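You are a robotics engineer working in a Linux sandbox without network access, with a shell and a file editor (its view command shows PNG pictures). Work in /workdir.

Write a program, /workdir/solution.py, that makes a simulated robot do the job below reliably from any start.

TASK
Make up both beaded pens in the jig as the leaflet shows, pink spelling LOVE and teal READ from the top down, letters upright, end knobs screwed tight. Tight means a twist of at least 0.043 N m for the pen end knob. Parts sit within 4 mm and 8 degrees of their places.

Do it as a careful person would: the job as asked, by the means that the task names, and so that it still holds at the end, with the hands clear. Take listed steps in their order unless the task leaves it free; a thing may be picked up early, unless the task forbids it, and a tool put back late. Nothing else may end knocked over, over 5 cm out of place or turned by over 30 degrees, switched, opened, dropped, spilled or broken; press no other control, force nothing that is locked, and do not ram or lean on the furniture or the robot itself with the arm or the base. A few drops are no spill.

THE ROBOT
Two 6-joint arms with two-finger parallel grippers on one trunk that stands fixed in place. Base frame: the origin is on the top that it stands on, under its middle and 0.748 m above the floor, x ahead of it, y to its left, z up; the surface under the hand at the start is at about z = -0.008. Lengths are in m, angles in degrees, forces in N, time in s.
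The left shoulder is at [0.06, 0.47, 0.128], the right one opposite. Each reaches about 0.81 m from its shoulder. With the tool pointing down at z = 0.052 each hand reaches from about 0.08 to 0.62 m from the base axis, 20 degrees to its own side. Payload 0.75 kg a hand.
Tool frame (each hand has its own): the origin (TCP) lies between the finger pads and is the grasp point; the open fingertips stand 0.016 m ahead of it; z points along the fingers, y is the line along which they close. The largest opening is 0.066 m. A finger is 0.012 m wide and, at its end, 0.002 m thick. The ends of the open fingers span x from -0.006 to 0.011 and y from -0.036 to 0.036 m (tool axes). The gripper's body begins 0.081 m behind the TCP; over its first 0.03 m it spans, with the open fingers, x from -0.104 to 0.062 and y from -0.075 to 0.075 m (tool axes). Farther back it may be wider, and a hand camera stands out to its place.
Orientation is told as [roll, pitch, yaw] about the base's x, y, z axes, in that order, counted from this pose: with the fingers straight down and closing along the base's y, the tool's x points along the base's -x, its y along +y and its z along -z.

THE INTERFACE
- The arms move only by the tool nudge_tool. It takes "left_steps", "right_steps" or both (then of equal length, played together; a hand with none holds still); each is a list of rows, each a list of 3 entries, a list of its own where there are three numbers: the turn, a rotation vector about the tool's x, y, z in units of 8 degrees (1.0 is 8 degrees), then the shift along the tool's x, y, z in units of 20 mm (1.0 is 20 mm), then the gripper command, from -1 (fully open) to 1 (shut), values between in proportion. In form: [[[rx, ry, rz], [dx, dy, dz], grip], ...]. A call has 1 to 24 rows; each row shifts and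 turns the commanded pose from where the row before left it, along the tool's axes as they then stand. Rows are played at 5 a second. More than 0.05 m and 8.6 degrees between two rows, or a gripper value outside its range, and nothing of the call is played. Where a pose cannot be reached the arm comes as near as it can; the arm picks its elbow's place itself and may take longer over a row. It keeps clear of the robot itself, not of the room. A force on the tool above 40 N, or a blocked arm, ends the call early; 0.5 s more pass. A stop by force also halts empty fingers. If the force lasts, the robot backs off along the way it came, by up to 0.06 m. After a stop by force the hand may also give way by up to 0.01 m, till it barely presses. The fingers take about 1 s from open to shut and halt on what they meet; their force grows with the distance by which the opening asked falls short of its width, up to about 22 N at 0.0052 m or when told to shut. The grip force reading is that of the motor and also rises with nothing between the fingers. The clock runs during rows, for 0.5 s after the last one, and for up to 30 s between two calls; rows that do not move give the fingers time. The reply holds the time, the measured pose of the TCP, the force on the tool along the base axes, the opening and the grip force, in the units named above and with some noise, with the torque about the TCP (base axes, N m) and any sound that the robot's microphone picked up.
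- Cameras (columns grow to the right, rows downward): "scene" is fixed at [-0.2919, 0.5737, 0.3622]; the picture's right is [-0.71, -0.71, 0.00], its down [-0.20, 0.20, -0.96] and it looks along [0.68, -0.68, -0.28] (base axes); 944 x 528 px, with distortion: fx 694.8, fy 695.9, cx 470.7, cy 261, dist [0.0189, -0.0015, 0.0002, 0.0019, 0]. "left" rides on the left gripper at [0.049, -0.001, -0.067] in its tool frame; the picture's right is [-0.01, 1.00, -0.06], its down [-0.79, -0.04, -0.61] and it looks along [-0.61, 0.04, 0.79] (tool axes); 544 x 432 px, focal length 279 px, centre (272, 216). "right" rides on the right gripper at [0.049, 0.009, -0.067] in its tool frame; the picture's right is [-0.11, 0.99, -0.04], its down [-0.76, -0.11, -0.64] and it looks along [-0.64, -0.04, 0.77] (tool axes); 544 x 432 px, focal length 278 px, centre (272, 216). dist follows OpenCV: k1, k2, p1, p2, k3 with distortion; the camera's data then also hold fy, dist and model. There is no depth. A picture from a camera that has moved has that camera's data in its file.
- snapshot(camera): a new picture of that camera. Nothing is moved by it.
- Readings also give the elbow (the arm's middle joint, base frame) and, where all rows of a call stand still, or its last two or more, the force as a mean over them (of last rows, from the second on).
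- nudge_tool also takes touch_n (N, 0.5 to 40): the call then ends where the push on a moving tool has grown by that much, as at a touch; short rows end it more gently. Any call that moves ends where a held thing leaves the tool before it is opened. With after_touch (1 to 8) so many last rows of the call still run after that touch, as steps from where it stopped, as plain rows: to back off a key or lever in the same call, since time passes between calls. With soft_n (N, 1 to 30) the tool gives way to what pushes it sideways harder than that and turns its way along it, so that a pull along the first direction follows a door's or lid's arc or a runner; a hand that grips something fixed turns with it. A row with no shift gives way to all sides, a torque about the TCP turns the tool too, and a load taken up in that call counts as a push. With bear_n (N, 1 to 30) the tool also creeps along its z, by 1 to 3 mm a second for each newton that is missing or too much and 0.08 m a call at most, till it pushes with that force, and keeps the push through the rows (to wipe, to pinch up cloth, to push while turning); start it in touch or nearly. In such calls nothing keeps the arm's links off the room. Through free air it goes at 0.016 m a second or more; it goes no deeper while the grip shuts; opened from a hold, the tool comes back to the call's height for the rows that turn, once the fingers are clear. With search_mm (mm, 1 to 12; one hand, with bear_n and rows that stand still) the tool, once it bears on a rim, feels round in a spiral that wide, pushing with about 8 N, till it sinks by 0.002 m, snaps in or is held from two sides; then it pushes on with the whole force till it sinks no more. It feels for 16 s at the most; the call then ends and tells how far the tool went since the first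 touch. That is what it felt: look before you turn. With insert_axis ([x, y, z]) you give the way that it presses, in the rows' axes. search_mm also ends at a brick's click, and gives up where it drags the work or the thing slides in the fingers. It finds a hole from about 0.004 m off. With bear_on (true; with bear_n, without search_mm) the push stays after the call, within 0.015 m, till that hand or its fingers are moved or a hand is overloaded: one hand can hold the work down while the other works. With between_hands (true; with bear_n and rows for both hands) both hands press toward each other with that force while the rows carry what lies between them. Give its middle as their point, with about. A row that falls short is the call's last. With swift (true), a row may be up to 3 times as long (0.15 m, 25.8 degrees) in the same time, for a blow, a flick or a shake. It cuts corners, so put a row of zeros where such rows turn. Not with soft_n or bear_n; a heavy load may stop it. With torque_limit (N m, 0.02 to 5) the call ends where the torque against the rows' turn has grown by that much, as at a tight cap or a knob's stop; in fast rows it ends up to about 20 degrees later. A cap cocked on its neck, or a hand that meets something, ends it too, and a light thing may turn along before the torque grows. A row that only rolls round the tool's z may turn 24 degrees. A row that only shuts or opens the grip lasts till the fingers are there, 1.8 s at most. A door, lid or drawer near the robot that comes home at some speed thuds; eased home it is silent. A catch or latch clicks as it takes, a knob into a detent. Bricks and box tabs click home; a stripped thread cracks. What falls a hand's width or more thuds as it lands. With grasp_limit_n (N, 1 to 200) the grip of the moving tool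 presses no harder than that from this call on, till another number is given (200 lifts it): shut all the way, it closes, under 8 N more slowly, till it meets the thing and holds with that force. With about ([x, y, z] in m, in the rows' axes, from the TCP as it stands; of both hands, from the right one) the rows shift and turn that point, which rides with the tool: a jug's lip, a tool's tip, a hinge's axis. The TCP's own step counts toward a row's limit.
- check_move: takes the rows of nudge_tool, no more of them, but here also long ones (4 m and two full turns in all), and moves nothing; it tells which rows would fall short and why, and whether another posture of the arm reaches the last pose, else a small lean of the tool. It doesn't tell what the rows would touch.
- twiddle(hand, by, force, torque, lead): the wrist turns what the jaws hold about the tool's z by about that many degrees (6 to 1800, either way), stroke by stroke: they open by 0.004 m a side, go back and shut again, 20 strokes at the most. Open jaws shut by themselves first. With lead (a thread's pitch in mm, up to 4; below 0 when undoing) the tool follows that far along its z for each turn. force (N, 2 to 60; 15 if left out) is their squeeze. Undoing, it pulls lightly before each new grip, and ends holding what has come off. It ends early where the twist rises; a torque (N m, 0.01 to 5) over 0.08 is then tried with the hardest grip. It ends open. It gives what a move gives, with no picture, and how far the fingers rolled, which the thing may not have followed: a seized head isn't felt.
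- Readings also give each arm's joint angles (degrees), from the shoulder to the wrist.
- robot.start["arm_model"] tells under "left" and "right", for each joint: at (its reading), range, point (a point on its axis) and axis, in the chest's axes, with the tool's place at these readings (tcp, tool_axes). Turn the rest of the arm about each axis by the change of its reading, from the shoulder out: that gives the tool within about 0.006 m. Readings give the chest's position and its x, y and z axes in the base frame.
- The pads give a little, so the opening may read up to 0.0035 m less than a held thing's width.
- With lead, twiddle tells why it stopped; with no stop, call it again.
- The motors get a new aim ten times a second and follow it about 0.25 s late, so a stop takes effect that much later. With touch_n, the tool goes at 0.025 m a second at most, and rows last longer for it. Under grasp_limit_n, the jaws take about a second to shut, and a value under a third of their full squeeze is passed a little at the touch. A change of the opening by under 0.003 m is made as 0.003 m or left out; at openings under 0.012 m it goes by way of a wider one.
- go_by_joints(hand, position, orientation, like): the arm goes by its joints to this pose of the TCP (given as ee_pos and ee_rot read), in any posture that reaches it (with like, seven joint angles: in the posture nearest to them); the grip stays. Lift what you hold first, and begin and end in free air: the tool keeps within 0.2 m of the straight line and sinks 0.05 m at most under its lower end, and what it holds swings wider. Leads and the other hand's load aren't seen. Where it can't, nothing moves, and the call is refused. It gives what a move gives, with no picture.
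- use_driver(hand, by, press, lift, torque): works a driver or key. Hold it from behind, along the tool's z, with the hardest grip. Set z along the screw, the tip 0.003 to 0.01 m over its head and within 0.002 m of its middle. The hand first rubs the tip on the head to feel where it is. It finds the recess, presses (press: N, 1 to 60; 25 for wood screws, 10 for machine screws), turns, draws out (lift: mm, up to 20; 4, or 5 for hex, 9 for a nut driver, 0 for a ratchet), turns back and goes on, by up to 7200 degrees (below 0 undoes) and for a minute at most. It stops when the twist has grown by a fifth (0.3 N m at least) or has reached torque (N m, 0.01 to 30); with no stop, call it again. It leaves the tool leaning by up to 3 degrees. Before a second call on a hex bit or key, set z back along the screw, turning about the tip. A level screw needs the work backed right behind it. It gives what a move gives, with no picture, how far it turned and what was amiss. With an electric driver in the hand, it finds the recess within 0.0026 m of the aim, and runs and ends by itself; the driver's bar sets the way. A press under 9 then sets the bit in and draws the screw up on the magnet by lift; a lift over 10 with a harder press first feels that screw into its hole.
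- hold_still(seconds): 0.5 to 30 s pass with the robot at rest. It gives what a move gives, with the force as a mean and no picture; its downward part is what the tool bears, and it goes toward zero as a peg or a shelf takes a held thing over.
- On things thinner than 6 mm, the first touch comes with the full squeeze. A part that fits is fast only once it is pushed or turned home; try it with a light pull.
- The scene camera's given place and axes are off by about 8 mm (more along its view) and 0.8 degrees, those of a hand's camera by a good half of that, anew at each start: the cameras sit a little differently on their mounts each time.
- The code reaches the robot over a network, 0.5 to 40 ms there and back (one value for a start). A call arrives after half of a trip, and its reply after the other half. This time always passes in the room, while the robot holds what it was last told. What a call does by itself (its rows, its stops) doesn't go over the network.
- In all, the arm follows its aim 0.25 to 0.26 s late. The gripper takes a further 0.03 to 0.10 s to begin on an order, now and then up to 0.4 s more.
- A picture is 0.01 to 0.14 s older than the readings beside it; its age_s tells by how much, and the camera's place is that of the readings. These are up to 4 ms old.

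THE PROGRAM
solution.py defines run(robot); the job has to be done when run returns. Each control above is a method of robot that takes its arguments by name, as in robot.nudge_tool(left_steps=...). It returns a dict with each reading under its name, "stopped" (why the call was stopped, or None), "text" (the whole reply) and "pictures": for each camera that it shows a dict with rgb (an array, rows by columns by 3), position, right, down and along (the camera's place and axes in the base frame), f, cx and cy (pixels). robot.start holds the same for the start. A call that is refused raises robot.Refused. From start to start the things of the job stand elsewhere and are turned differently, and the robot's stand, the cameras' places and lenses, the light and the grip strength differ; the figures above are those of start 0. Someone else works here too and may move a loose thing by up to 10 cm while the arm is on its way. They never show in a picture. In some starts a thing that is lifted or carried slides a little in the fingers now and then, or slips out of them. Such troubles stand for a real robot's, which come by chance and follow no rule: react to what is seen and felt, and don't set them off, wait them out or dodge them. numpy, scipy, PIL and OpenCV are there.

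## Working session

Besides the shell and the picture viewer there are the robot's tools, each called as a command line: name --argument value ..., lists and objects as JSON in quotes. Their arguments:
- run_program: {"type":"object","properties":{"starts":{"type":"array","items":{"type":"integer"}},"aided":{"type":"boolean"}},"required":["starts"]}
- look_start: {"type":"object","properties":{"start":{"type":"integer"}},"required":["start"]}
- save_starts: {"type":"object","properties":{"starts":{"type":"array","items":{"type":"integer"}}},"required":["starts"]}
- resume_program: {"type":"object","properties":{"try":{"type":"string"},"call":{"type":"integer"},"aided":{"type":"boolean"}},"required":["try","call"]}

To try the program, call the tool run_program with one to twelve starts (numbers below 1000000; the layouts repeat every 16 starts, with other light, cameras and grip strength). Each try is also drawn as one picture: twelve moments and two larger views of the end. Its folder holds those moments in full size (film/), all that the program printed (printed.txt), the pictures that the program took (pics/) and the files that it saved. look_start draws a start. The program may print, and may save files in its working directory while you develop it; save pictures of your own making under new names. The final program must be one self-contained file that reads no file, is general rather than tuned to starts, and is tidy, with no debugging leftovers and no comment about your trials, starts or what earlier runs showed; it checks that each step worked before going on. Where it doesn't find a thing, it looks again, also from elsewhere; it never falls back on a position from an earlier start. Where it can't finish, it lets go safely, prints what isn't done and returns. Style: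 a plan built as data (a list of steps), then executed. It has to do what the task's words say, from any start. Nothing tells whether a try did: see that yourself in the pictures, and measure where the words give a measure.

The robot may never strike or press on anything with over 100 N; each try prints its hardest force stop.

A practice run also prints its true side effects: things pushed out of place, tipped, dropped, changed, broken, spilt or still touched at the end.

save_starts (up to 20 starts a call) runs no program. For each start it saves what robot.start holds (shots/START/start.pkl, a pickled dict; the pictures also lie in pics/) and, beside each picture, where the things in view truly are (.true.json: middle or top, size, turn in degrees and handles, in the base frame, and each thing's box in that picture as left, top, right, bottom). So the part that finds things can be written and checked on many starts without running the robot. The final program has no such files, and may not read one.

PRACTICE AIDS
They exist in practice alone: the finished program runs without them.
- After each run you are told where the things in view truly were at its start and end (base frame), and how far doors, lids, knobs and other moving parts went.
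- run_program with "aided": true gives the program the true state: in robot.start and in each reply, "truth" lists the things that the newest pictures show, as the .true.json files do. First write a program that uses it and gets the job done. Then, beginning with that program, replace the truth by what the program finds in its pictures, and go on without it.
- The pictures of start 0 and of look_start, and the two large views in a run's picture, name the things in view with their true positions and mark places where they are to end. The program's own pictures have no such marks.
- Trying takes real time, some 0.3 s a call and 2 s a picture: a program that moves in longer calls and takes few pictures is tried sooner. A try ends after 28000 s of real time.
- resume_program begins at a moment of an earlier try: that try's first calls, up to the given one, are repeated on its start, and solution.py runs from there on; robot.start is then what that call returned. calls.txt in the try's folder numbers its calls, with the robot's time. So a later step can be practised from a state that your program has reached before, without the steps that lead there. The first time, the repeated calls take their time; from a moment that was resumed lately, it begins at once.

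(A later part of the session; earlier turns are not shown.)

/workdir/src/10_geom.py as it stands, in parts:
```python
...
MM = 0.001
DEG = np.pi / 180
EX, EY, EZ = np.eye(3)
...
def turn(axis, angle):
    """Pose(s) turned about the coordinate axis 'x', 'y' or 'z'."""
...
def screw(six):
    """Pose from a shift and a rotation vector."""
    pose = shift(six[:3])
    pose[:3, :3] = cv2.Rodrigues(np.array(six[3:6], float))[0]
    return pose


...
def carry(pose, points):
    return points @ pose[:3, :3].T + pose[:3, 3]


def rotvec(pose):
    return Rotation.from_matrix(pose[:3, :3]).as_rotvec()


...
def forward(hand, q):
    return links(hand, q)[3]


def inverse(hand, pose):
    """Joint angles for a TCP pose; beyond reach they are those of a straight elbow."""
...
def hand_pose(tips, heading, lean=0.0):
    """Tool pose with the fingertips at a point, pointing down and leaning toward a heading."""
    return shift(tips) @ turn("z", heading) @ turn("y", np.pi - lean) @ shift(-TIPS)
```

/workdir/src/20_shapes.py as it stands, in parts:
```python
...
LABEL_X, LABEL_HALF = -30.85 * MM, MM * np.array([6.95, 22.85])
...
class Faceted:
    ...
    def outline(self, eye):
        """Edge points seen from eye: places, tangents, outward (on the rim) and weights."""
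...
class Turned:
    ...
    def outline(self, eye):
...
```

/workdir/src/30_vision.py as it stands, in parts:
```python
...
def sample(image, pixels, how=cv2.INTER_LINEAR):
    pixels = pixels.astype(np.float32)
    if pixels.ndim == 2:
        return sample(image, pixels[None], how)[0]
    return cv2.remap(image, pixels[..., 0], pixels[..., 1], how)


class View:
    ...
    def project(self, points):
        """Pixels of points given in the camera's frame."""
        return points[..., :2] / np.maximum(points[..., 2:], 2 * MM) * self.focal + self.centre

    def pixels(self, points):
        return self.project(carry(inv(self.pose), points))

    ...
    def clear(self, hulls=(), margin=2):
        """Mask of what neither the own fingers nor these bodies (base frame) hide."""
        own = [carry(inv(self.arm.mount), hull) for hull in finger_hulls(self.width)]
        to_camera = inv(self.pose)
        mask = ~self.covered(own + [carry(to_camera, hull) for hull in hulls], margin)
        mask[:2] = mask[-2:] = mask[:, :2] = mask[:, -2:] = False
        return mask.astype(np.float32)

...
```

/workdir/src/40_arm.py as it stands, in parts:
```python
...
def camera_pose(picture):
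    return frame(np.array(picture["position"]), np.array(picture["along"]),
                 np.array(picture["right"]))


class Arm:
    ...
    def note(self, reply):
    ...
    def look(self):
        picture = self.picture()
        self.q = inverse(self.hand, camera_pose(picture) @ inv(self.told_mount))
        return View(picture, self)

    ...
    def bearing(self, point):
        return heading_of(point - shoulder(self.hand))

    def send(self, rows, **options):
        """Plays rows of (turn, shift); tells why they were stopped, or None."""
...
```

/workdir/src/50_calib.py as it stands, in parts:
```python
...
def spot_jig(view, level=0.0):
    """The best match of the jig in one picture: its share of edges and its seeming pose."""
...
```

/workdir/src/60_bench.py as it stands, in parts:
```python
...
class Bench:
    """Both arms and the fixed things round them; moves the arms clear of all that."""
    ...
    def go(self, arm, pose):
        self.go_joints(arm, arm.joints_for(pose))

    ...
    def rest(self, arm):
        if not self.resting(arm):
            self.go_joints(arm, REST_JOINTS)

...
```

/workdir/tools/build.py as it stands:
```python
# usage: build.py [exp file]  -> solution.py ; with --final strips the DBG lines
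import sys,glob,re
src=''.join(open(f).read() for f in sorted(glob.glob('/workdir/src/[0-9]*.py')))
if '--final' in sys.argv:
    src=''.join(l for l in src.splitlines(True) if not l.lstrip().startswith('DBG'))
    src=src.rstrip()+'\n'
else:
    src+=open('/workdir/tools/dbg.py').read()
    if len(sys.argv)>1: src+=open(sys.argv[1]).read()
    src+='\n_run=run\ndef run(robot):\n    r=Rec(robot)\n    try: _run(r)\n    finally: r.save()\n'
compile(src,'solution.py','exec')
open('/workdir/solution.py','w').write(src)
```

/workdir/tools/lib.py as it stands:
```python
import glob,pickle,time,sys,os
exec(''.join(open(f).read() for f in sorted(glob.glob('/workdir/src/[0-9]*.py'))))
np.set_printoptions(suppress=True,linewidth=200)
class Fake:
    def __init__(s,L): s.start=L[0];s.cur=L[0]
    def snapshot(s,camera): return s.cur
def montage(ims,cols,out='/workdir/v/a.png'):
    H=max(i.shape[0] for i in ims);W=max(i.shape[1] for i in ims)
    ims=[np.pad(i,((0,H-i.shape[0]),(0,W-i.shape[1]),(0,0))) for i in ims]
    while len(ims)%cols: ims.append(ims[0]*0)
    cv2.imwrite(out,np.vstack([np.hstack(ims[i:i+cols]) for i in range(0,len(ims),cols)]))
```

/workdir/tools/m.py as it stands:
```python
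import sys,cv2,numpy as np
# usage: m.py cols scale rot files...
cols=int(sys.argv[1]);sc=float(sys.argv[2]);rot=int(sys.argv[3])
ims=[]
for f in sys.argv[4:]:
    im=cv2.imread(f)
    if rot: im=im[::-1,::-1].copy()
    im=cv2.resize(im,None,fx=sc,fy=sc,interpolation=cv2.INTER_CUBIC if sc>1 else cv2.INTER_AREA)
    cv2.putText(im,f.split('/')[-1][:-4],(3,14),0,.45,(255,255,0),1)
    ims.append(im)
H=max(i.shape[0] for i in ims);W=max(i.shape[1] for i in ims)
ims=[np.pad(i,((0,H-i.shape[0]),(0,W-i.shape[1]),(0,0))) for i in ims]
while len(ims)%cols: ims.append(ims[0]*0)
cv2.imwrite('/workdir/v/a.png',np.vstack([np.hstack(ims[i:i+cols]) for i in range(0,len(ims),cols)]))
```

run_program --starts '[3,1]' --aided true

```text
start 3: the program ran to its end; ended at 215 s after 204 calls; force stops 0; side effects: none; picture: runs/009_start3/film.png
truly, at the start (base frame, m): pink pen barrel middle [0.251, 0.244, 0.012], turned 82.0 degrees; white letter bead middle [0.322, -0.133, 0.001], turned -158.0 degrees; purple letter bead middle [0.361, 0.133, 0.001], turned -132.0 degrees; orange letter bead middle [0.422, -0.179, 0.001], turned 169.0 degrees; red letter bead middle [0.446, -0.059, 0.001], turned 126.0 degrees; teal pen barrel middle [0.296, 0.222, 0.012], turned 67.0 degrees; green letter bead middle [0.37, -0.159, 0.001], turned 126.0 degrees; yellow letter bead middle [0.522, -0.216, 0.001], turned 26.0 degrees; white letter bead middle [0.4, -0.079, 0.001], turned 18.0 degrees; blue letter bead middle [0.305, 0.123, 0.001], turned -104.0 degrees; pen end knob middle [0.407, 0.107, 0.002], turned -91.0 degrees; pen end knob middle [0.068, 0.193, 0.002], turned -32.0 degrees; pen rest middle [0.284, 0.253, 0.001], turned -110.0 degrees; leaflet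 middle [0.594, 0.099, 0.126], turned -84.0 degrees; flower type block middle [0.256, 0.438, 0.005], turned -100.0 degrees; letter b type block middle [0.312, 0.47, 0.005], turned -101.0 degrees
truly, at the end (base frame, m): pink pen barrel middle [0.251, 0.244, 0.012], turned 82.0 degrees; white letter bead middle [0.322, -0.133, 0.001], turned -158.0 degrees; orange letter bead middle [0.422, -0.179, 0.001], turned 169.0 degrees; red letter bead middle [0.446, -0.059, 0.001], turned 126.0 degrees; teal pen barrel middle [0.296, 0.222, 0.012], turned 67.0 degrees; green letter bead middle [0.37, -0.159, 0.001], turned 126.0 degrees; yellow letter bead middle [0.522, -0.216, 0.001], turned 26.0 degrees; white letter bead middle [0.4, -0.079, 0.001], turned 18.0 degrees; blue letter bead middle [0.305, 0.123, 0.001], turned -104.0 degrees; pen end knob middle [0.407, 0.107, 0.002], turned -91.0 degrees; pen end knob middle [0.068, 0.193, 0.002], turned -32.0 degrees; leaflet middle [0.594, 0.099, 0.126], turned -84.0 degrees; pen rest middle [0.284, 0.253, 0.001], turned -110.0 degrees; flower type block middle [0.256, 0.438, 0.005], turned -100.0 degrees
#89 calib (7 4) 0.82 [0.347 0.006 -0.006 0.102 1.] [0.467 0.269 0.566 1.196 1.284]
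#89 left [0.442 -0.221 -0.034 -0.149 -2.076 -0.295 0.019 0.138 -0.196] [2.047 -0.101 -0.782] [0.005 -0.245 0.001]
#89 right [0.992 0.133 0.032 -3.028 -1.097 1.916 0.045 0.021 -0.371] [1.177 0.176 -0.586] [-0.169 -0.198 0.009]
#89 cpu 3.192 clock 148.4
#111 [-1.254 -0.331 2.982] [-0.39 -0.343 0.225] 8 [0.327 -0.533 -0.129] [0.039 0.212 0.169]
#120 [-1.119 -0.614 -2.058] [0.456 0.206 -0.359] 3 [0.112 0.435 0.448] [-0.372 0.204 0.028]
#135 [-1.313 -2.372 3.247] [-0.6 -0.347 -0.555] 6 [-0.04 0.442 -0.483] [0.544 -0.24 0.016]
#150 [-0.656 0.698 0.245] [0.087 0.182 0.205] 6 [0.27 0.05 -0.196] [0.521 0.629 -0.307]
#155 [0.576 0.149 1.12] [-0.241 0.003 -0.21] 1 [0.446 0.042 -0.108] [-0.111 0.236 -0.001]
#174 [-2.927 -1.197 -2.299] [0.203 0.515 -0.056] 8 [-0.9 0.07 -0.061] [-0.202 -0.725 0.071]
#185 [1.051 -1.314 3.202] [-0.233 -0.344 0.013] 4 [0.047 0.198 -1.022] [0.734 0.357 0.029]
#204 [1.207 2.209 -3.15] [0.53 0.143 0.027] 8 [0.109 -0.196 0.142] [-0.889 -0.043 -0.155]

start 1: the program ran to its end; ended at 162 s after 172 calls; force stops 0; side effects: none; picture: runs/009_start1/film.png
truly, at the start (base frame, m): pink pen barrel middle [0.288, -0.1, 0.015], turned -68.0 degrees; white letter bead middle [0.243, -0.509, 0.005], turned 44.0 degrees; purple letter bead middle [0.298, -0.205, 0.005], turned 1.0 degrees; orange letter bead middle [0.276, -0.361, 0.005], turned -5.0 degrees; red letter bead middle [0.281, -0.405, 0.005], turned -97.0 degrees; teal pen barrel middle [0.336, -0.082, 0.015], turned -68.0 degrees; green letter bead middle [0.372, -0.232, 0.005], turned 122.0 degrees; yellow letter bead middle [0.234, -0.446, 0.005], turned 175.0 degrees; white letter bead middle [0.459, -0.326, 0.005], turned -61.0 degrees; blue letter bead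 middle [0.208, -0.325, 0.005], turned -102.0 degrees; pen end knob middle [0.44, -0.464, 0.006], turned -42.0 degrees; pen end knob middle [0.428, -0.193, 0.006], turned 107.0 degrees; leaflet middle [0.563, 0.397, 0.126], turned -86.0 degrees; side stick middle [0.31, 0.586, 0.007], turned 4.0 degrees; type chase middle [0.251, 0.41, 0.006], turned -142.0 degrees; spacing bar middle [0.264, 0.584, 0.005], turned -85.0 degrees
truly, at the end (base frame, m): pink pen barrel middle [0.288, -0.1, 0.015], turned -68.0 degrees; white letter bead middle [0.243, -0.509, 0.005], turned 44.0 degrees; purple letter bead middle [0.298, -0.205, 0.005], turned 1.0 degrees; orange letter bead middle [0.276, -0.361, 0.005], turned -5.0 degrees; red letter bead middle [0.281, -0.405, 0.005], turned -97.0 degrees; teal pen barrel middle [0.336, -0.082, 0.015], turned -68.0 degrees; green letter bead middle [0.372, -0.232, 0.005], turned 122.0 degrees; yellow letter bead middle [0.234, -0.446, 0.005], turned 175.0 degrees; white letter bead middle [0.459, -0.326, 0.005], turned -61.0 degrees; blue letter bead middle [0.208, -0.325, 0.005], turned -102.0 degrees; pen end knob middle [0.44, -0.464, 0.006], turned -42.0 degrees; pen end knob middle [0.428, -0.193, 0.006], turned 107.0 degrees; leaflet middle [0.601, -0.313, 0.126], turned -84.0 degrees; type chase middle [0.251, 0.41, 0.006], turned -142.0 degrees; side stick middle [0.31, 0.586, 0.007], turned 4.0 degrees; pen rest middle [0.306, -0.076, 0.005], turned -69.0 degrees
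#79 calib (4 7) 0.836 [0.34 -0.352 -0.002 0.051 1.025] [0.417 0.448 0.494 1.629 1.298]
#79 left [-0.527 0.349 -0.028 2.545 -0.636 1.675 -0.035 0.046 0.152] [-0.02 0.2 -0.061] [0.06 0.034 -0.007]
#79 right [0.112 -0.037 0.543 -1.841 0.516 -0.29 0.084 0.032 0.073] [0.821 -0.278 -0.147] [-0.05 -0.112 -0.001]
#79 cpu 3.203 clock 114.
#89 [1.674 0.926 -2.72] [-0.078 0.308 -0.153] 3 [-0.312 -0.219 0.76] [0.445 -0.594 -0.068]
#94 [1.329 -0.955 -2.117] [-0.032 0.078 -0.161] 1 [0.397 0.228 -0.921] [-0.125 0.488 -0.266]
#111 [-0.791 -0.165 3.447] [0.167 -0.307 0.193] 7 [0.401 -0.072 -0.412] [-0.096 0.524 0.167]
#120 [-0.243 1.075 0.008] [0.125 0.369 0.161] 3 [0.268 -0.391 -0.935] [-0.556 0.513 -0.056]
#135 [-1.215 -0.306 0.069] [-0.111 0.067 -0.018] 6 [-0.378 0.323 0.162] [0.098 0.361 0.163]
#150 [-2.166 0.917 2.853] [0.552 -0.405 0.183] 6 [-0.093 -0.284 0.643] [0.113 -1.089 -0.305]
#159 [1.32 -1.05 -0.584] [0.135 -0.073 0.239] 3 [0.059 0.293 0.154] [0.711 -0.181 0.354]
#172 [1.181 1.564 -3.881] [-0.203 0.644 0.045] 5 [0.191 -0.422 1.298] [-0.179 -0.793 -0.146]
```

```bash
cd /workdir && python tools/m.py 6 0.42 1 $(ls runs/009_start3/pics/*.png | sed -n '22,43p')
```

```text
(no output)
```

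View /workdir/v/a.png

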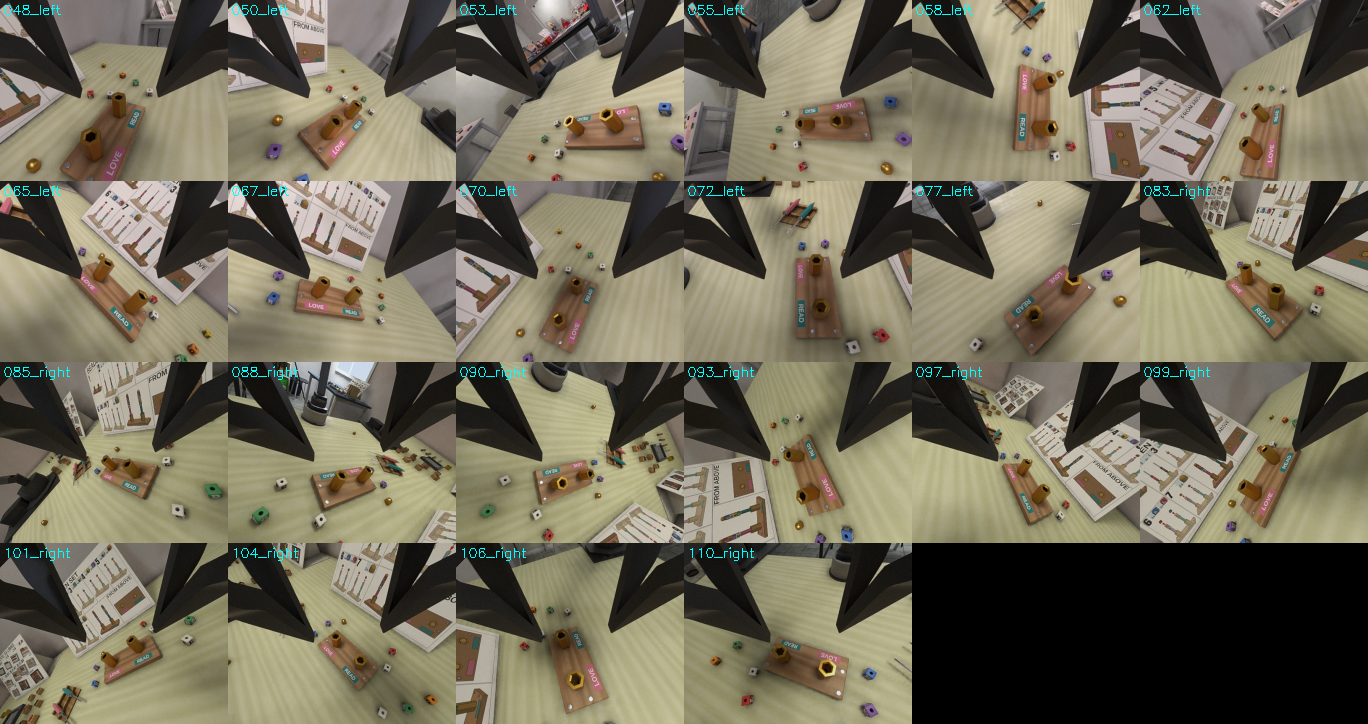

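```bash
cd /workdir && cat >> tools/lib.py <<'E'
def _f(a):
    if isinstance(a,(float,np.floating)): return f'{a:.3f}'.rstrip('0')
    if isinstance(a,np.ndarray): return '['+' '.join(_f(x) for x in a.ravel().astype(float))+']'
    if isinstance(a,(list,tuple)): return '('+' '.join(_f(x) for x in a)+')'
    return str(a)
def DBG(*a): print(*[_f(x) for x in a])
class Run:
    """offline replay of a recorded run"""
    def __init__(s,d,state='state.pkl'):
        d=d if os.path.isdir(d) else '/workdir/runs/'+d
        s.dir=d;s.log=pickle.load(open(d+'/log.pkl','rb'))
        files=sorted(glob.glob(d+'/pics/*.png'),key=lambda f:int(os.path.basename(f).split('_')[0]))
        s.snaps=[i for i,l in enumerate(s.log) if l[0]=='snapshot']
        s.file=dict(zip(s.snaps,files[-len(s.snaps):]))
        s.start=s.log[0][2];s.queue=[1,2];s.bench=b=Bench(s)
        if os.path.exists(d+'/'+state):
            s.state=st=pickle.load(open(d+'/'+state,'rb'))
            for a,v in zip(b.arms,st['arms']): a.__dict__.update(v)
            b.jig,b.level,b.size=st['jig'],st['level'],st['size']
    def snapshot(s,camera):
        i=s.queue.pop(0);p=dict(s.log[i][2]['pictures'][camera]);p['rgb']=cv2.imread(s.file[i])[...,::-1].copy()
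        return {'pictures':{camera:p}}
    def hand(s,i): return s.log[i][1]['camera']
    def view(s,i):
        a=s.bench.arms[s.hand(i)=='right']
        j=max(k for k in range(i) if 'left_ee_pos' in s.log[k][2]);a.note(s.log[j][2]);s.queue=[i];v=a.look();v.truth=s.log[i][2].get('truth',[]);v.i=i;return v
def draw(v,items=(),scale=1,box=None):
    """items: (shape, base pose) ; returns bgr image turned upright"""
    im=np.clip(v.rgb[...,::-1],0,255).astype(np.uint8)
    x0,y0=0,0
    if box is not None:
        c,r=box;x0,y0=int(c[0]-r),int(c[1]-r);im=np.pad(im,((400,400),(400,400),(0,0)))[max(y0+400,0):max(y0+400,0)+2*r,max(x0+400,0):max(x0+400,0)+2*r]
    im=cv2.resize(im,None,fx=scale,fy=scale,interpolation=cv2.INTER_CUBIC)
    for sh,P in items:
        if isinstance(sh,np.ndarray): px=v.pixels(carry(P,sh.reshape(-1,3)))
        else:
            C=inv(v.pose)@P;pts,_,_,w=sh.outline(inv(C)[:3,3]);px=v.project(carry(C,pts[w>0]))
        for p in px:
            u,w=np.round((p-[x0,y0]+.5)*scale-.5).astype(int)
            if 0<=u<im.shape[1]-1 and 0<=w<im.shape[0]-1: im[w:w+1+(scale>1),u:u+1+(scale>1)]=(0,255,0)
    return im[::-1,::-1].copy()
E
cat > tools/t1.py <<'E'
exec(open('tools/lib.py').read())
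r=Run('009_start3')
for i in r.snaps[2:40]:
    v=r.view(i);g=np.median(v.rgb[cv2.erode(1 - v.clear(), np.ones((15, 15))) > 0], 0)
    out=[]
    for p in ([LABEL_X+.0055,.042,.0135],[LABEL_X+.0055,-.042,.0135],[0,0,.0135],[-.1,0,0]):
        px=v.pixels(carry(r.bench.jig,np.array([p])+np.outer(np.linspace(-.015,.015,9),EY)))
        c=np.median(sample(v.rgb,px),0)
        out.append(np.round(cv2.cvtColor(np.float32([[c*g.mean()/g/255]]),cv2.COLOR_RGB2HSV)[0,0]*[1,100,100]).astype(int))
    print(i,r.hand(i),np.round(g/g.mean(),2),round(g.mean()),np.round(v.rgb.mean((0,1))),*out,round(spot_jig(v)[0],2))
E
python tools/t1.py
```

```text
5 left [1.06 1.   0.95] 31 [127. 119. 102.] [36 15 14] [263   4  15] [30 13 14] [63 15 71] 0.0
7 left [1.05 0.99 0.96] 31 [105.  99.  85.] [294   2  13] [184  22  60] [296   1  13] [60 17 64] 0.0
11 right [1.05 1.02 0.93] 27 [112. 109.  87.] [341  34  65] [34 10 12] [17  2 12] [64 18 63] 0.0
13 right [1.04 1.02 0.94] 31 [104. 102.  82.] [342  30  68] [190  15  54] [29 49 46] [60 18 63] 0.0
16 right [1.05 1.02 0.93] 27 [113. 111.  89.] [338  30  64] [57  8 11] [66  3 12] [65 17 64] 0.0
18 right [1.09 1.03 0.88] 24 [116. 112.  89.] [336  34  57] [192  33  43] [29 42 44] [79 11 61] 0.0
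20 right [1.07 1.03 0.9 ] 26 [114. 109.  88.] [336  39  60] [187  48  42] [27 36 48] [0 0 0] 0.35
22 right [1.05 1.02 0.92] 23 [99. 96. 78.] [0 0 0] [0 0 0] [0 0 0] [0 0 0] 0.0
24 right [1.05 1.02 0.93] 24 [102.  99.  79.] [0 0 0] [184  32  45] [29 48 44] [63 16 58] 0.0
26 right [1.04 1.02 0.94] 28 [104. 102.  85.] [0 0 0] [0 0 0] [0 0 0] [0 0 0] 0.0
29 left [1.06 1.   0.94] 31 [126. 118. 101.] [30 13 14] [229   4  15] [34 13 13] [63 14 70] 0.0
31 left [1.07 1.   0.93] 32 [133. 124. 107.] [328  35  52] [191  23  51] [26 43 39] [69 14 58] 0.0
33 left [1.07 1.   0.94] 33 [132. 123. 108.] [327  36  65] [186  51  52] [25 41 48] [0 0 0] 0.0
35 left [1.08 1.   0.93] 30 [127. 119. 104.] [0 0 0] [0 0 0] [0 0 0] [0 0 0] 0.0
37 left [1.07 1.   0.93] 30 [131. 121. 104.] [318  21  74] [0 0 0] [0 0 0] [0 0 0] 0.0
39 left [1.09 1.   0.91] 29 [118. 110.  94.] [0 0 0] [0 0 0] [0 0 0] [0 0 0] 0.0
41 left [1.06 1.   0.94] 32 [116. 107.  92.] [332  46  41] [183  51  34] [27 43 32] [66 13 59] 0.82
43 left [1.08 0.99 0.93] 41 [132. 123. 107.] [331  40  69] [183  45  48] [39 69 40] [80 12 73] 0.86
45 left [1.09 1.   0.91] 36 [118. 110.  96.] [16 47 67] [189  24  47] [24 30 54] [83 10 72] 0.0
47 left [1.12 1.01 0.86] 30 [115. 107.  91.] [318  38  49] [194  43  46] [23 32 42] [144   6  69] 0.83
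49 left [1.11 1.   0.88] 30 [128. 118.  99.] [320  35  65] [191  53  44] [26 35 50] [99  9 53] 0.88
52 left [1.08 1.   0.91] 27 [121. 112.  99.] [329  38  63] [187  35  47] [26 42 49] [79 12 59] 0.0
54 left [1.09 1.   0.91] 31 [128. 118. 102.] [331  36  60] [186  42  43] [27 39 51] [80 11 50] 0.88
56 left [1.07 1.   0.93] 34 [131. 122. 107.] [332  39  66] [185  42  50] [26 43 52] [66 13 63] 0.0
58 left [1.07 1.   0.93] 33 [124. 116.  99.] [327  39  52] [188  42  35] [25 41 36] [70 12 64] 0.0
60 left [1.1  1.01 0.89] 28 [118. 109.  90.] [325  39  48] [192  59  31] [26 37 30] [94  7 63] 0.68
63 left [1.11 1.01 0.88] 28 [122. 114.  95.] [320  37  49] [192  56  33] [21 26 38] [122   5  64] 0.75
67 right [1.09 1.03 0.89] 26 [122. 116.  92.] [335  38  61] [188  56  41] [28 41 47] [80 11 64] 0.89
69 right [1.06 1.01 0.93] 28 [116. 111.  90.] [344  37  62] [179  42  40] [31 50 46] [69 17 66] 0.87
71 right [1.09 1.03 0.88] 24 [117. 113.  91.] [335  35  60] [193  36  43] [28 37 48] [84  9 65] 0.0
73 right [1.09 1.03 0.88] 27 [122. 117.  92.] [334  35  62] [188  44  45] [30 40 48] [85 11 67] 0.0
75 right [1.08 1.02 0.9 ] 28 [123. 117.  94.] [338  39  59] [182  40  36] [30 45 46] [77 15 56] 0.28
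78 right [1.09 1.03 0.88] 25 [124. 118.  96.] [348  32  57] [180  25  40] [30 41 50] [81 12 65] 0.35
80 right [1.1  1.03 0.87] 25 [118. 112.  91.] [338  38  57] [187  40  39] [29 41 46] [88 12 54] 0.0
82 right [1.08 1.03 0.89] 28 [116. 111.  90.] [331  29  64] [193  30  53] [28 45 44] [74 13 64] 0.37
84 right [1.08 1.02 0.9 ] 26 [122. 117.  93.] [339  35  59] [185  38  33] [29 38 46] [77 12 63] 0.0
86 right [1.08 1.02 0.89] 26 [118. 113.  88.] [334  38  61] [186  47  27] [27 41 38] [77 12 64] 0.83
89 right [1.1  1.04 0.86] 27 [114. 110.  85.] [347  39  61] [189  42  32] [26 37 31] [89  8 62] 0.0
```

```bash
cd /workdir && cat > tools/t2.py <<'E'
exec(open('tools/lib.py').read())
r=Run(sys.argv[1]);h=sys.argv[2];a=r.bench.arms[h=='right']
a.note(r.log[0][2]);cmd=forward(h,a.q);pc=None
for i,(n,kw,d) in enumerate(r.log):
    if n=='nudge_tool' and h+'_steps' in kw:
        for t,s,g in kw[h+'_steps']: cmd=cmd@screw(np.r_[np.array(s)*.02,np.array(t)*8*DEG])
    if n=='snapshot' and kw['camera']==h and i>int(sys.argv[3]) and i<int(sys.argv[4]) and r.log[i-1][0]!='snapshot':
        q=inverse(h,camera_pose(d['pictures'][h])@inv(a.told_mount));c=inverse(h,cmd)
        if pc is not None: print(i,'dc',np.round((c-pc)/DEG,2),'dq',np.round((q-pq)/DEG,2),'c-q',np.round((c-q)/DEG,2))
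        pc,pq=c,q
E
python tools/t2.py 009_start3 left 90 176
```

```text
97 dc [ 0.15 -0.34  0.   -0.03  0.02  0.53] dq [ 0.12 -0.34 -0.27  0.    0.18  0.12] c-q [ 0.08 -1.22  0.1   0.16 -0.35 -0.  ]
99 dc [ 0.05 -0.    0.   -0.08  0.13  0.17] dq [ 0.01  0.02 -0.03  0.    0.01  0.01] c-q [ 0.12 -1.24  0.13  0.08 -0.23  0.16]
101 dc [ 0.04  0.   -0.   -0.08  0.15  0.16] dq [ 0.12 -0.04  0.01 -0.27  0.25  0.69] c-q [ 0.04 -1.2   0.12  0.27 -0.33 -0.37]
103 dc [ 0.    0.01  1.05 -0.02 -0.72 -0.5 ] dq [ 0.01 -0.    0.45  0.02 -0.42 -0.14] c-q [ 0.03 -1.19  0.73  0.23 -0.63 -0.73]
105 dc [-0.02 -0.06  0.   -0.03 -0.19 -0.11] dq [ 0.02 -0.11  0.38 -0.06 -0.52 -0.09] c-q [-0.01 -1.14  0.35  0.27 -0.3  -0.75]
107 dc [-0.   -0.15  0.   -0.06 -0.12 -0.01] dq [-0.02 -0.25  0.09 -0.02 -0.07 -0.24] c-q [ 0.   -1.05  0.27  0.23 -0.36 -0.51]
109 dc [ 0.    0.    0.05  0.   -0.22  0.44] dq [ 0.    0.   -0.   -0.01  0.    0.01] c-q [ 0.   -1.05  0.32  0.25 -0.58 -0.08]
111 dc [ 0.    0.    0.05  0.01 -0.22  0.14] dq [0. 0. 0. 0. 0. 0.] c-q [ 0.   -1.05  0.37  0.25 -0.8   0.06]
113 dc [ 0.15  1.97 -1.46  0.14  0.46  0.34] dq [ 0.    0.3  -0.42  0.05 -0.23  0.56] c-q [ 0.15  0.62 -0.67  0.34 -0.11 -0.17]
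116 dc [ 0.15  0.22 -0.01 -0.13  0.11 -0.44] dq [ 0.38  0.39 -0.43 -0.22  0.01  0.02] c-q [-0.08  0.45 -0.26  0.44 -0.01 -0.63]
118 dc [ 0.    0.06 -0.   -0.39  0.59  0.43] dq [-0.    0.15 -0.06 -0.25  0.44 -0.02] c-q [-0.07  0.36 -0.2   0.31  0.14 -0.18]
120 dc [-0.    0.   -0.08 -0.13  0.32  0.13] dq [-0.02  0.01 -0.02  0.02  0.18 -0.02] c-q [-0.05  0.34 -0.25  0.16  0.27 -0.03]
122 dc [-1.96 -2.12  3.14  1.06 -2.03 -2.06] dq [-1.84 -0.54  2.45  0.78 -1.41 -1.37] c-q [-0.17 -1.23  0.44  0.44 -0.35 -0.72]
125 dc [-0.   -0.31  0.    0.7  -0.39 -0.51] dq [ 0.04 -0.38  0.21  0.84 -0.75 -0.62] c-q [-0.21 -1.16  0.23  0.3   0.   -0.61]
127 dc [-0.   -0.04 -0.   -0.33  0.36 -0.05] dq [-0.02 -0.06 -0.04 -0.07  0.28 -0.02] c-q [-0.19 -1.14  0.27  0.04  0.08 -0.65]
129 dc [-0.    0.    0.05 -0.09 -0.49 -0.07] dq [ 0.03 -0.01  0.01 -0.22 -0.   -0.45] c-q [-0.21 -1.13  0.31  0.17 -0.41 -0.27]
131 dc [ 0.    0.    0.06  0.16 -0.23  0.56] dq [-0.04  0.06 -0.09  0.    0.04  0.23] c-q [-0.18 -1.19  0.45  0.33 -0.67  0.06]
133 dc [ 0.    0.    0.04  0.15 -0.14  0.06] dq [-0.02 -0.03  0.04  0.32 -0.27  0.18] c-q [-0.16 -1.16  0.45  0.16 -0.54 -0.07]
135 dc [ 0.    0.    0.06 -0.23  0.33 -0.38] dq [ 0.   -0.01  0.01 -0.07 -0.    0.01] c-q [-0.17 -1.15  0.5   0.   -0.21 -0.45]
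137 dc [ 2.9  -0.09 -1.46 -1.5   1.09  3.15] dq [ 2.56  0.01 -0.76 -1.5   0.88  2.61] c-q [ 0.17 -1.25 -0.19  0.01 -0.    0.09]
140 dc [-0.01 -0.06  0.    0.16  0.25  0.13] dq [ 0.1  -0.29 -0.03 -0.04  0.14  0.16] c-q [ 0.07 -1.03 -0.16  0.21  0.1   0.06]
142 dc [ 0.   -0.    1.15 -0.25 -0.61  0.15] dq [ 0.11 -0.04  0.72 -0.45 -0.11  0.71] c-q [-0.04 -0.99  0.27  0.42 -0.4  -0.5 ]
144 dc [-0.   -0.11  0.    0.13 -0.61 -0.49] dq [ 0.    0.06 -0.09  0.07 -0.32 -0.18] c-q [-0.04 -1.16  0.36  0.48 -0.69 -0.81]
146 dc [-0.   -0.12  0.   -0.15 -0.18 -0.06] dq [ 0.01 -0.1   0.09  0.04 -0.43 -0.41] c-q [-0.05 -1.17  0.28  0.29 -0.44 -0.47]
148 dc [-0.   -0.07  0.   -0.11  0.42  0.52] dq [-0.03 -0.27 -0.03  0.01  0.03 -0.06] c-q [-0.02 -0.97  0.3   0.16 -0.06  0.12]
150 dc [ 0.    0.    0.33 -0.05 -0.55  0.23] dq [ 0.02 -0.01  0.34 -0.04 -0.27  0.57] c-q [-0.04 -0.96  0.3   0.15 -0.34 -0.23]
152 dc [ 0.34 -0.44  1.97  0.34 -0.75  0.02] dq [ 0.51 -0.31  1.96 -0.03 -0.66  0.45] c-q [-0.21 -1.08  0.31  0.52 -0.43 -0.66]
155 dc [-0.   -0.12  0.   -0.25 -0.08 -0.37] dq [ 0.01 -0.19  0.09 -0.06 -0.14 -0.21] c-q [-0.22 -1.01  0.22  0.33 -0.37 -0.82]
157 dc [-1.4   2.7  -3.87  0.77  2.02 -1.2 ] dq [-1.34  1.15 -3.07  0.42  1.48 -1.42] c-q [-0.27  0.54 -0.58  0.68  0.16 -0.6 ]
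160 dc [ 0.    0.22 -0.    0.87  0.24 -0.17] dq [-0.01  0.11 -0.01  0.73  0.19 -0.03] c-q [-0.27  0.65 -0.57  0.82  0.21 -0.75]
162 dc [ 0.    0.12  0.    0.16  0.06 -0.17] dq [-0.05  0.36 -0.14  0.85  0.25 -0.66] c-q [-0.21  0.41 -0.43  0.13  0.02 -0.25]
164 dc [-0.   -0.   -0.26 -0.65  0.28  0.5 ] dq [-0.01  0.08 -0.49 -0.53  0.34  0.44] c-q [-0.2   0.33 -0.2   0.01 -0.04 -0.19]
166 dc [ 0.    0.02 -0.   -0.    0.22 -0.4 ] dq [-0.   -0.04  0.03 -0.23  0.01 -0.01] c-q [-0.2   0.39 -0.23  0.23  0.17 -0.58]
168 dc [ 0.    0.04  0.    0.33  0.17 -0.09] dq [ 0.   -0.01  0.03 -0.01  0.1   0.  ] c-q [-0.2   0.45 -0.26  0.57  0.24 -0.67]
170 dc [ 0.    0.04  0.    0.23  0.04 -0.09] dq [ 0.01  0.26 -0.39  0.43  0.79 -0.38] c-q [-0.21  0.23  0.13  0.37 -0.51 -0.38]
172 dc [-0.   -0.01  0.   -0.31 -0.57  0.47] dq [-0.01  0.01  0.04 -0.35 -0.58  0.38] c-q [-0.19  0.22  0.09  0.41 -0.5  -0.29]
174 dc [-0.   -0.   -0.01  0.26  0.54 -0.4 ] dq [-0.01 -0.02  0.03 -0.    0.08 -0.01] c-q [-0.18  0.23  0.06  0.67 -0.04 -0.68]
```

```bash
cd /workdir && cat > exp/e2.py <<'E'
def run(robot):
    b=Bench(robot);a=b.arms[0];h='left'
    b.rest(b.arms[1])
    p=np.array([.34,.1,.2]);b.go(a,hand_pose(p,a.bearing(p),20*DEG));a.look()
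    c=a.q+a.lead
    def to(cs):
        nonlocal c
        P=forward(h,np.array([c,*cs]));c=cs[-1]
        a.send([np.r_[rotvec(s),s[:3,3]] for s in inv(P[:-1])@P[1:]]+[np.zeros(6)]*2);a.look()
    for j,st,dith in((3,.08,0),(3,.08,3),(4,.08,0),(4,.08,3),(0,.04,0),(0,.04,3)):
        e=np.eye(6)[j]*DEG
        to([c+e*1]);q0=a.q.copy();out=[]
        for i in range(14):
            n=c+e*st
            to([n+np.eye(6)[5]*dith*DEG,n] if dith else [n]);out.append((a.q-q0)/DEG)
        print('joint',j,st,dith)
        for k in range(6): print(' '.join(str(int(round(x*100))) for x in np.array(out)[:,k]))
E
python tools/build.py exp/e2.py
```

```text
(no output)
```

run_program --starts '[3]' --aided true

```text
start 3: the program ran to its end; ended at 123 s after 185 calls; force stops 0; side effects: none; picture: runs/010_start3/film.png
truly, at the start (base frame, m): pink pen barrel middle [0.251, 0.244, 0.012], turned 82.0 degrees; white letter bead middle [0.322, -0.133, 0.001], turned -158.0 degrees; purple letter bead middle [0.361, 0.133, 0.001], turned -132.0 degrees; orange letter bead middle [0.422, -0.179, 0.001], turned 169.0 degrees; red letter bead middle [0.446, -0.059, 0.001], turned 126.0 degrees; teal pen barrel middle [0.296, 0.222, 0.012], turned 67.0 degrees; green letter bead middle [0.37, -0.159, 0.001], turned 126.0 degrees; yellow letter bead middle [0.522, -0.216, 0.001], turned 26.0 degrees; white letter bead middle [0.4, -0.079, 0.001], turned 18.0 degrees; blue letter bead middle [0.305, 0.123, 0.001], turned -104.0 degrees; pen end knob middle [0.407, 0.107, 0.002], turned -91.0 degrees; pen end knob middle [0.068, 0.193, 0.002], turned -32.0 degrees; pen rest middle [0.284, 0.253, 0.001], turned -110.0 degrees; leaflet middle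 [0.594, 0.099, 0.126], turned -84.0 degrees; flower type block middle [0.256, 0.438, 0.005], turned -100.0 degrees; letter b type block middle [0.312, 0.47, 0.005], turned -101.0 degrees
truly, at the end (base frame, m): pink pen barrel middle [0.251, 0.244, 0.012], turned 82.0 degrees; white letter bead middle [0.322, -0.133, 0.001], turned -158.0 degrees; purple letter bead middle [0.361, 0.133, 0.001], turned -132.0 degrees; orange letter bead middle [0.422, -0.179, 0.001], turned 169.0 degrees; red letter bead middle [0.446, -0.059, 0.001], turned 126.0 degrees; teal pen barrel middle [0.296, 0.222, 0.012], turned 67.0 degrees; green letter bead middle [0.37, -0.159, 0.001], turned 126.0 degrees; yellow letter bead middle [0.522, -0.216, 0.001], turned 26.0 degrees; white letter bead middle [0.4, -0.079, 0.001], turned 18.0 degrees; blue letter bead middle [0.305, 0.123, 0.001], turned -104.0 degrees; pen end knob middle [0.407, 0.107, 0.002], turned -91.0 degrees; pen end knob middle [0.068, 0.193, 0.002], turned -32.0 degrees; pen rest middle [0.284, 0.253, 0.001], turned -110.0 degrees; leaflet middle [0.594, 0.099, 0.126], turned -84.0 degrees; flower type block middle [0.256, 0.438, 0.005], turned -100.0 degrees; letter i type block middle [0.187, 0.446, 0.006], turned -94.0 degrees
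joint 3 0.08 0
-1 -1 11 11 11 11 14 14 14 16 19 19 19 18
-3 -3 4 4 4 4 3 3 3 1 0 0 0 -1
7 7 3 2 2 2 2 2 2 7 7 7 7 9
0 0 37 37 37 37 37 37 37 38 76 76 76 76
-2 -2 10 12 12 12 12 12 12 9 10 10 10 9
0 0 2 2 2 2 18 18 18 20 23 23 23 22
joint 3 0.08 3
3 3 -1 2 3 10 10 10 13 14 10 11 14 9
1 1 -1 -4 -4 -4 -4 -4 -4 -2 -2 -4 -5 -1
-2 -1 3 7 8 6 4 4 8 10 6 9 12 8
43 43 45 53 58 71 78 81 87 101 112 124 132 134
1 -6 -22 -23 -12 -23 -21 -21 -26 -8 -2 -3 0 8
17 25 14 28 53 14 9 17 37 1 40 49 20 -6
joint 4 0.08 0
0 1 1 1 3 3 0 0 0 0 0 3 1 1
0 1 1 1 0 0 -11 -11 -11 -11 -11 -25 -28 -28
0 0 0 0 1 1 12 12 12 12 13 32 36 36
0 -1 -1 -1 -1 -1 1 1 1 1 1 -3 -2 -2
0 52 52 52 52 52 84 84 84 84 84 88 127 127
0 2 2 2 13 13 10 10 10 10 9 14 10 10
joint 4 0.08 3
-1 0 1 2 2 2 2 2 3 2 2 3 1 -1
0 1 0 -1 1 1 1 1 -5 1 0 0 -2 -3
0 -1 1 2 -1 -1 0 -3 2 -4 0 -1 3 0
7 8 1 10 6 4 0 6 12 27 18 13 13 12
0 0 7 13 51 51 51 59 65 66 68 69 81 96
-15 22 3 -3 18 12 22 21 26 -24 1 11 11 7
joint 0 0.04 0
0 2 2 2 -1 -1 -1 8 8 17 32 32 32 42
0 0 0 0 1 1 1 0 0 0 0 0 0 -4
0 -1 -1 0 -8 -8 -8 -7 -7 -8 -6 -6 -6 -2
0 -4 -4 -5 4 4 4 4 4 5 3 3 3 5
0 0 0 0 21 21 21 21 21 -1 -2 -2 -2 -2
0 14 14 14 -14 -14 -14 -14 -14 -16 -12 -12 -12 -1
joint 0 0.04 3
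1 7 11 16 16 16 22 22 27 29 30 31 38 47
1 0 -2 1 2 1 0 2 1 1 2 1 2 -2
-1 1 3 -5 -6 -4 1 -1 -6 -9 -8 -6 -6 1
0 0 5 13 21 3 10 17 -4 -5 5 -1 -1 -6
0 0 -2 4 4 0 5 5 6 16 8 8 7 -3
12 16 36 2 -9 -21 -15 -25 13 29 22 39 9 31
```

```bash
cd /workdir && cat > tools/t3.py <<'E'
exec(open('tools/lib.py').read())
r=Run('010_start3');h='left';a=r.bench.arms[0]
a.note(r.log[0][2]);cmd=forward(h,a.q);k=0
rpy=lambda M:Rotation.from_matrix((M@turn('y',np.pi))[:3,:3]).as_euler('xyz',degrees=True)
for i,(n,kw,d) in enumerate(r.log):
    if n=='nudge_tool' and h+'_steps' in kw:
        for t,s,g in kw[h+'_steps']: cmd=cmd@screw(np.r_[np.array(s)*.02,np.array(t)*8*DEG])
        last=d
    if n=='snapshot' and i>6:
        M=camera_pose(d['pictures'][h])@inv(a.told_mount)
        if (k//15)%2==0: print(i,np.round(cmd[:3,3]/MM,2),np.round(rpy(cmd),2),'|',np.round(M[:3,3]/MM,2),np.round(rpy(M),2),np.round(inverse(h,M)/DEG/(360/4096),1))
        k+=1
print(last['text'])
E
python tools/t3.py
```

```text
7 [332.93 101.65 221.25] [ -1.06 -20.78 -52.76] | [334.67 101.86 215.77] [ -0.83 -20.09 -52.71] [602.4  69.6 990.6   9.2 759.2  -1.1]
9 [332.73 101.5  221.26] [ -1.15 -20.78 -52.72] | [334.57 102.08 215.54] [ -0.83 -20.06 -52.71] [602.4  69.3 991.4   9.2 759.   -1.1]
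11 [332.52 101.34 221.26] [ -1.24 -20.78 -52.69] | [334.57 102.08 215.54] [ -0.83 -20.06 -52.71] [602.4  69.3 991.4   9.2 759.   -1.1]
13 [332.32 101.19 221.27] [ -1.32 -20.78 -52.66] | [332.8  100.94 215.15] [ -1.23 -19.91 -52.64] [603.7  70.  991.   13.4 760.4  -0.8]
15 [332.11 101.04 221.27] [ -1.41 -20.78 -52.62] | [332.8  100.94 215.25] [ -1.23 -19.91 -52.64] [603.7  70.  990.8  13.4 760.6  -0.8]
17 [331.91 100.88 221.28] [ -1.49 -20.78 -52.59] | [332.8  100.94 215.25] [ -1.23 -19.91 -52.64] [603.7  70.  990.8  13.4 760.6  -0.8]
19 [331.7  100.73 221.29] [ -1.58 -20.78 -52.55] | [332.8  100.94 215.25] [ -1.23 -19.91 -52.64] [603.7  70.  990.8  13.4 760.6  -0.8]
21 [331.5  100.58 221.29] [ -1.66 -20.77 -52.52] | [332.58 100.81 215.24] [ -1.29 -19.91 -52.5 ] [604.   70.  990.9  13.5 760.5   1. ]
23 [331.29 100.42 221.3 ] [ -1.75 -20.77 -52.49] | [332.58 100.81 215.24] [ -1.29 -19.91 -52.5 ] [604.   70.  990.9  13.5 760.5   1. ]
25 [331.09 100.27 221.31] [ -1.83 -20.77 -52.45] | [332.58 100.81 215.24] [ -1.29 -19.91 -52.5 ] [604.   70.  990.9  13.5 760.5   1. ]
27 [330.89 100.12 221.31] [ -1.92 -20.77 -52.42] | [332.37 100.8  215.14] [ -1.31 -19.91 -52.49] [604.2  69.7 991.4  13.6 760.2   1.2]
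29 [330.68  99.97 221.32] [ -2.01 -20.77 -52.38] | [331.15  99.93 215.22] [ -1.71 -19.91 -52.35] [604.6  69.6 991.4  17.8 760.3   1.5]
31 [330.48  99.81 221.33] [ -2.09 -20.77 -52.35] | [331.15  99.93 215.22] [ -1.71 -19.91 -52.35] [604.6  69.6 991.4  17.8 760.3   1.5]
33 [330.27  99.66 221.34] [ -2.18 -20.77 -52.32] | [331.15  99.93 215.22] [ -1.71 -19.91 -52.35] [604.6  69.6 991.4  17.8 760.3   1.5]
35 [330.07  99.51 221.35] [ -2.26 -20.77 -52.28] | [331.15 100.03 215.22] [ -1.71 -19.91 -52.35] [604.5  69.4 991.6  17.9 760.3   1.4]
67 [322.61  98.01 220.51] [ -4.49 -19.71 -51.47] | [323.44  96.63 214.83] [ -4.19 -19.25 -51.5 ] [605.4  69.6 991.6  44.6 767.1   1.2]
69 [322.45  98.22 220.42] [ -4.49 -19.63 -51.47] | [323.44  96.63 214.83] [ -4.19 -19.25 -51.5 ] [605.4  69.6 991.6  44.6 767.1   1.2]
71 [322.29  98.42 220.32] [ -4.49 -19.55 -51.48] | [322.37  97.94 214.18] [ -4.17 -18.73 -51.53] [605.5  69.7 991.5  44.5 773.    1.5]
73 [322.12  98.63 220.23] [ -4.49 -19.47 -51.49] | [322.37  97.94 214.18] [ -4.17 -18.73 -51.53] [605.5  69.7 991.5  44.5 773.    1.5]
75 [321.96  98.83 220.14] [ -4.48 -19.39 -51.49] | [322.37  97.94 214.18] [ -4.17 -18.73 -51.53] [605.5  69.7 991.5  44.5 773.    1.5]
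77 [321.8   99.04 220.05] [ -4.48 -19.31 -51.5 ] | [322.23  97.9  214.17] [ -4.2  -18.72 -51.43] [605.7  69.6 991.7  44.5 772.9   2.8]
79 [321.64  99.25 219.95] [ -4.48 -19.24 -51.51] | [322.23  97.9  214.17] [ -4.2  -18.72 -51.43] [605.7  69.6 991.7  44.5 772.9   2.8]
81 [321.47  99.45 219.86] [ -4.48 -19.16 -51.51] | [321.34  99.28 213.97] [ -4.2  -18.4  -51.46] [605.4  68.4 993.   44.7 776.6   2.3]
83 [321.31  99.66 219.77] [ -4.47 -19.08 -51.52] | [321.34  99.28 213.97] [ -4.2  -18.4  -51.46] [605.4  68.4 993.   44.7 776.6   2.3]
85 [321.14  99.87 219.68] [ -4.47 -19.   -51.53] | [321.34  99.28 213.97] [ -4.2  -18.4  -51.46] [605.4  68.4 993.   44.7 776.6   2.3]
87 [320.98 100.07 219.59] [ -4.47 -18.92 -51.53] | [321.34  99.28 213.97] [ -4.2  -18.4  -51.46] [605.4  68.4 993.   44.7 776.6   2.3]
89 [320.82 100.28 219.5 ] [ -4.47 -18.84 -51.54] | [321.34  99.27 213.97] [ -4.2  -18.4  -51.47] [605.4  68.3 993.   44.7 776.6   2.3]
91 [320.65 100.49 219.41] [ -4.46 -18.76 -51.55] | [320.62 100.06 213.74] [ -4.17 -18.29 -51.47] [605.8  66.8 995.2  44.3 777.1   2.8]
93 [320.49 100.7  219.32] [ -4.46 -18.68 -51.55] | [319.78 101.28 213.36] [ -4.16 -17.9  -51.51] [605.6  66.4 995.6  44.4 781.6   2.4]
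95 [320.33 100.9  219.23] [ -4.46 -18.6  -51.56] | [319.78 101.28 213.36] [ -4.16 -17.9  -51.51] [605.6  66.4 995.6  44.4 781.6   2.4]
127 [309.59 102.06 217.01] [ -4.4  -16.49 -52.73] | [308.9  101.63 211.88] [ -4.04 -15.93 -52.65] [618.4  66.5 994.3  43.  805.1   4.5]
129 [309.33 101.89 217.01] [ -4.4  -16.49 -52.77] | [308.9  101.63 211.88] [ -4.04 -15.93 -52.65] [618.4  66.5 994.3  43.  805.1   4.5]
131 [309.08 101.72 217.02] [ -4.4  -16.49 -52.81] | [308.9  101.62 211.87] [ -4.04 -15.92 -52.53] [618.6  66.6 994.3  42.5 805.1   6.1]
133 [308.82 101.54 217.02] [ -4.4  -16.49 -52.85] | [308.9  101.62 211.87] [ -4.04 -15.92 -52.53] [618.6  66.6 994.3  42.5 805.1   6.1]
135 [308.56 101.37 217.02] [ -4.4  -16.49 -52.89] | [308.91 101.63 211.87] [ -4.03 -15.92 -52.53] [618.6  66.6 994.3  42.5 805.1   6.1]
137 [308.3  101.2  217.02] [ -4.4  -16.49 -52.93] | [308.6  101.93 212.12] [ -4.04 -15.8  -52.78] [618.3  66.6 993.4  43.5 807.5   2.9]
139 [308.05 101.03 217.02] [ -4.4  -16.49 -52.97] | [308.6  101.93 212.12] [ -4.04 -15.8  -52.78] [618.3  66.6 993.4  43.5 807.5   2.9]
141 [307.79 100.86 217.02] [ -4.4  -16.49 -53.01] | [308.6  101.93 212.12] [ -4.04 -15.8  -52.78] [618.3  66.6 993.4  43.5 807.5   2.9]
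143 [307.53 100.69 217.02] [ -4.4  -16.49 -53.05] | [308.01 101.56 212.13] [ -4.03 -15.81 -52.88] [619.3  66.5 993.5  43.4 807.4   2.9]
145 [307.27 100.51 217.02] [ -4.4  -16.49 -53.09] | [308.01 101.56 212.13] [ -4.03 -15.81 -52.88] [619.3  66.5 993.5  43.4 807.4   2.9]
147 [307.01 100.34 217.02] [ -4.4  -16.49 -53.13] | [307.83 100.54 212.4 ] [ -4.05 -16.03 -52.96] [620.4  66.5 993.4  43.6 805.    2.7]
149 [306.76 100.17 217.02] [ -4.4  -16.49 -53.17] | [306.93  99.97 212.29] [ -4.04 -16.02 -53.08] [622.   66.5 993.7  43.4 804.8   3.1]
151 [306.5  100.   217.02] [ -4.4  -16.49 -53.21] | [306.93  99.97 212.29] [ -4.04 -16.02 -53.08] [622.   66.5 993.7  43.4 804.8   3.1]
153 [306.24  99.83 217.02] [ -4.4  -16.49 -53.25] | [306.93  99.97 212.29] [ -4.04 -16.02 -53.08] [622.   66.5 993.7  43.4 804.8   3.1]
155 [305.98  99.66 217.02] [ -4.4  -16.49 -53.29] | [306.09  99.65 212.38] [ -4.09 -16.02 -53.06] [623.2  66.  994.1  43.6 804.9   4.3]
clock: 122.6
left_ee_pos: [0.2961, 0.0938, 0.2122]
left_ee_rot: [-4.1, -16.0, -54.4]
left_ft_force: [1.0, -2.1, 0.4]
left_mean force: [1.28, -1.72, 0.27]
left_wrist_torque: [0.03, 0.07, 0.01]
left_gripper_width: 0.066
left_gripper_force: 0.1
left_joint angles: [56.3, 5.7, 0.0, 87.4, 3.8, 70.8, 0.5]
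left_elbow: [0.11, 0.3959, 0.4211]
right_ee_pos: [0.2251, -0.5054, 0.2853]
right_ee_rot: [1.0, -6.4, -12.2]
right_ft_force: [1.4, 0.7, 1.0]
right_mean force: [1.31, 0.52, 1.51]
right_wrist_torque: [-0.03, -0.05, -0.03]
right_gripper_width: 0.066
right_gripper_force: 0.1
right_joint angles: [-13.4, -38.7, 0.0, 112.3, 1.1, 100.0, -1.0]
right_elbow: [-0.0769, -0.4372, 0.3989]
left joints allow a turn about the tool's z of: [170.0, -170.0]
chest position: [-0.0001, -0.0001, 0.1281]
chest axes: [[1.0, 0.0, 0.0], [0.0, 1.0, 0.0], [0.0, 0.0, 1.0]]
```

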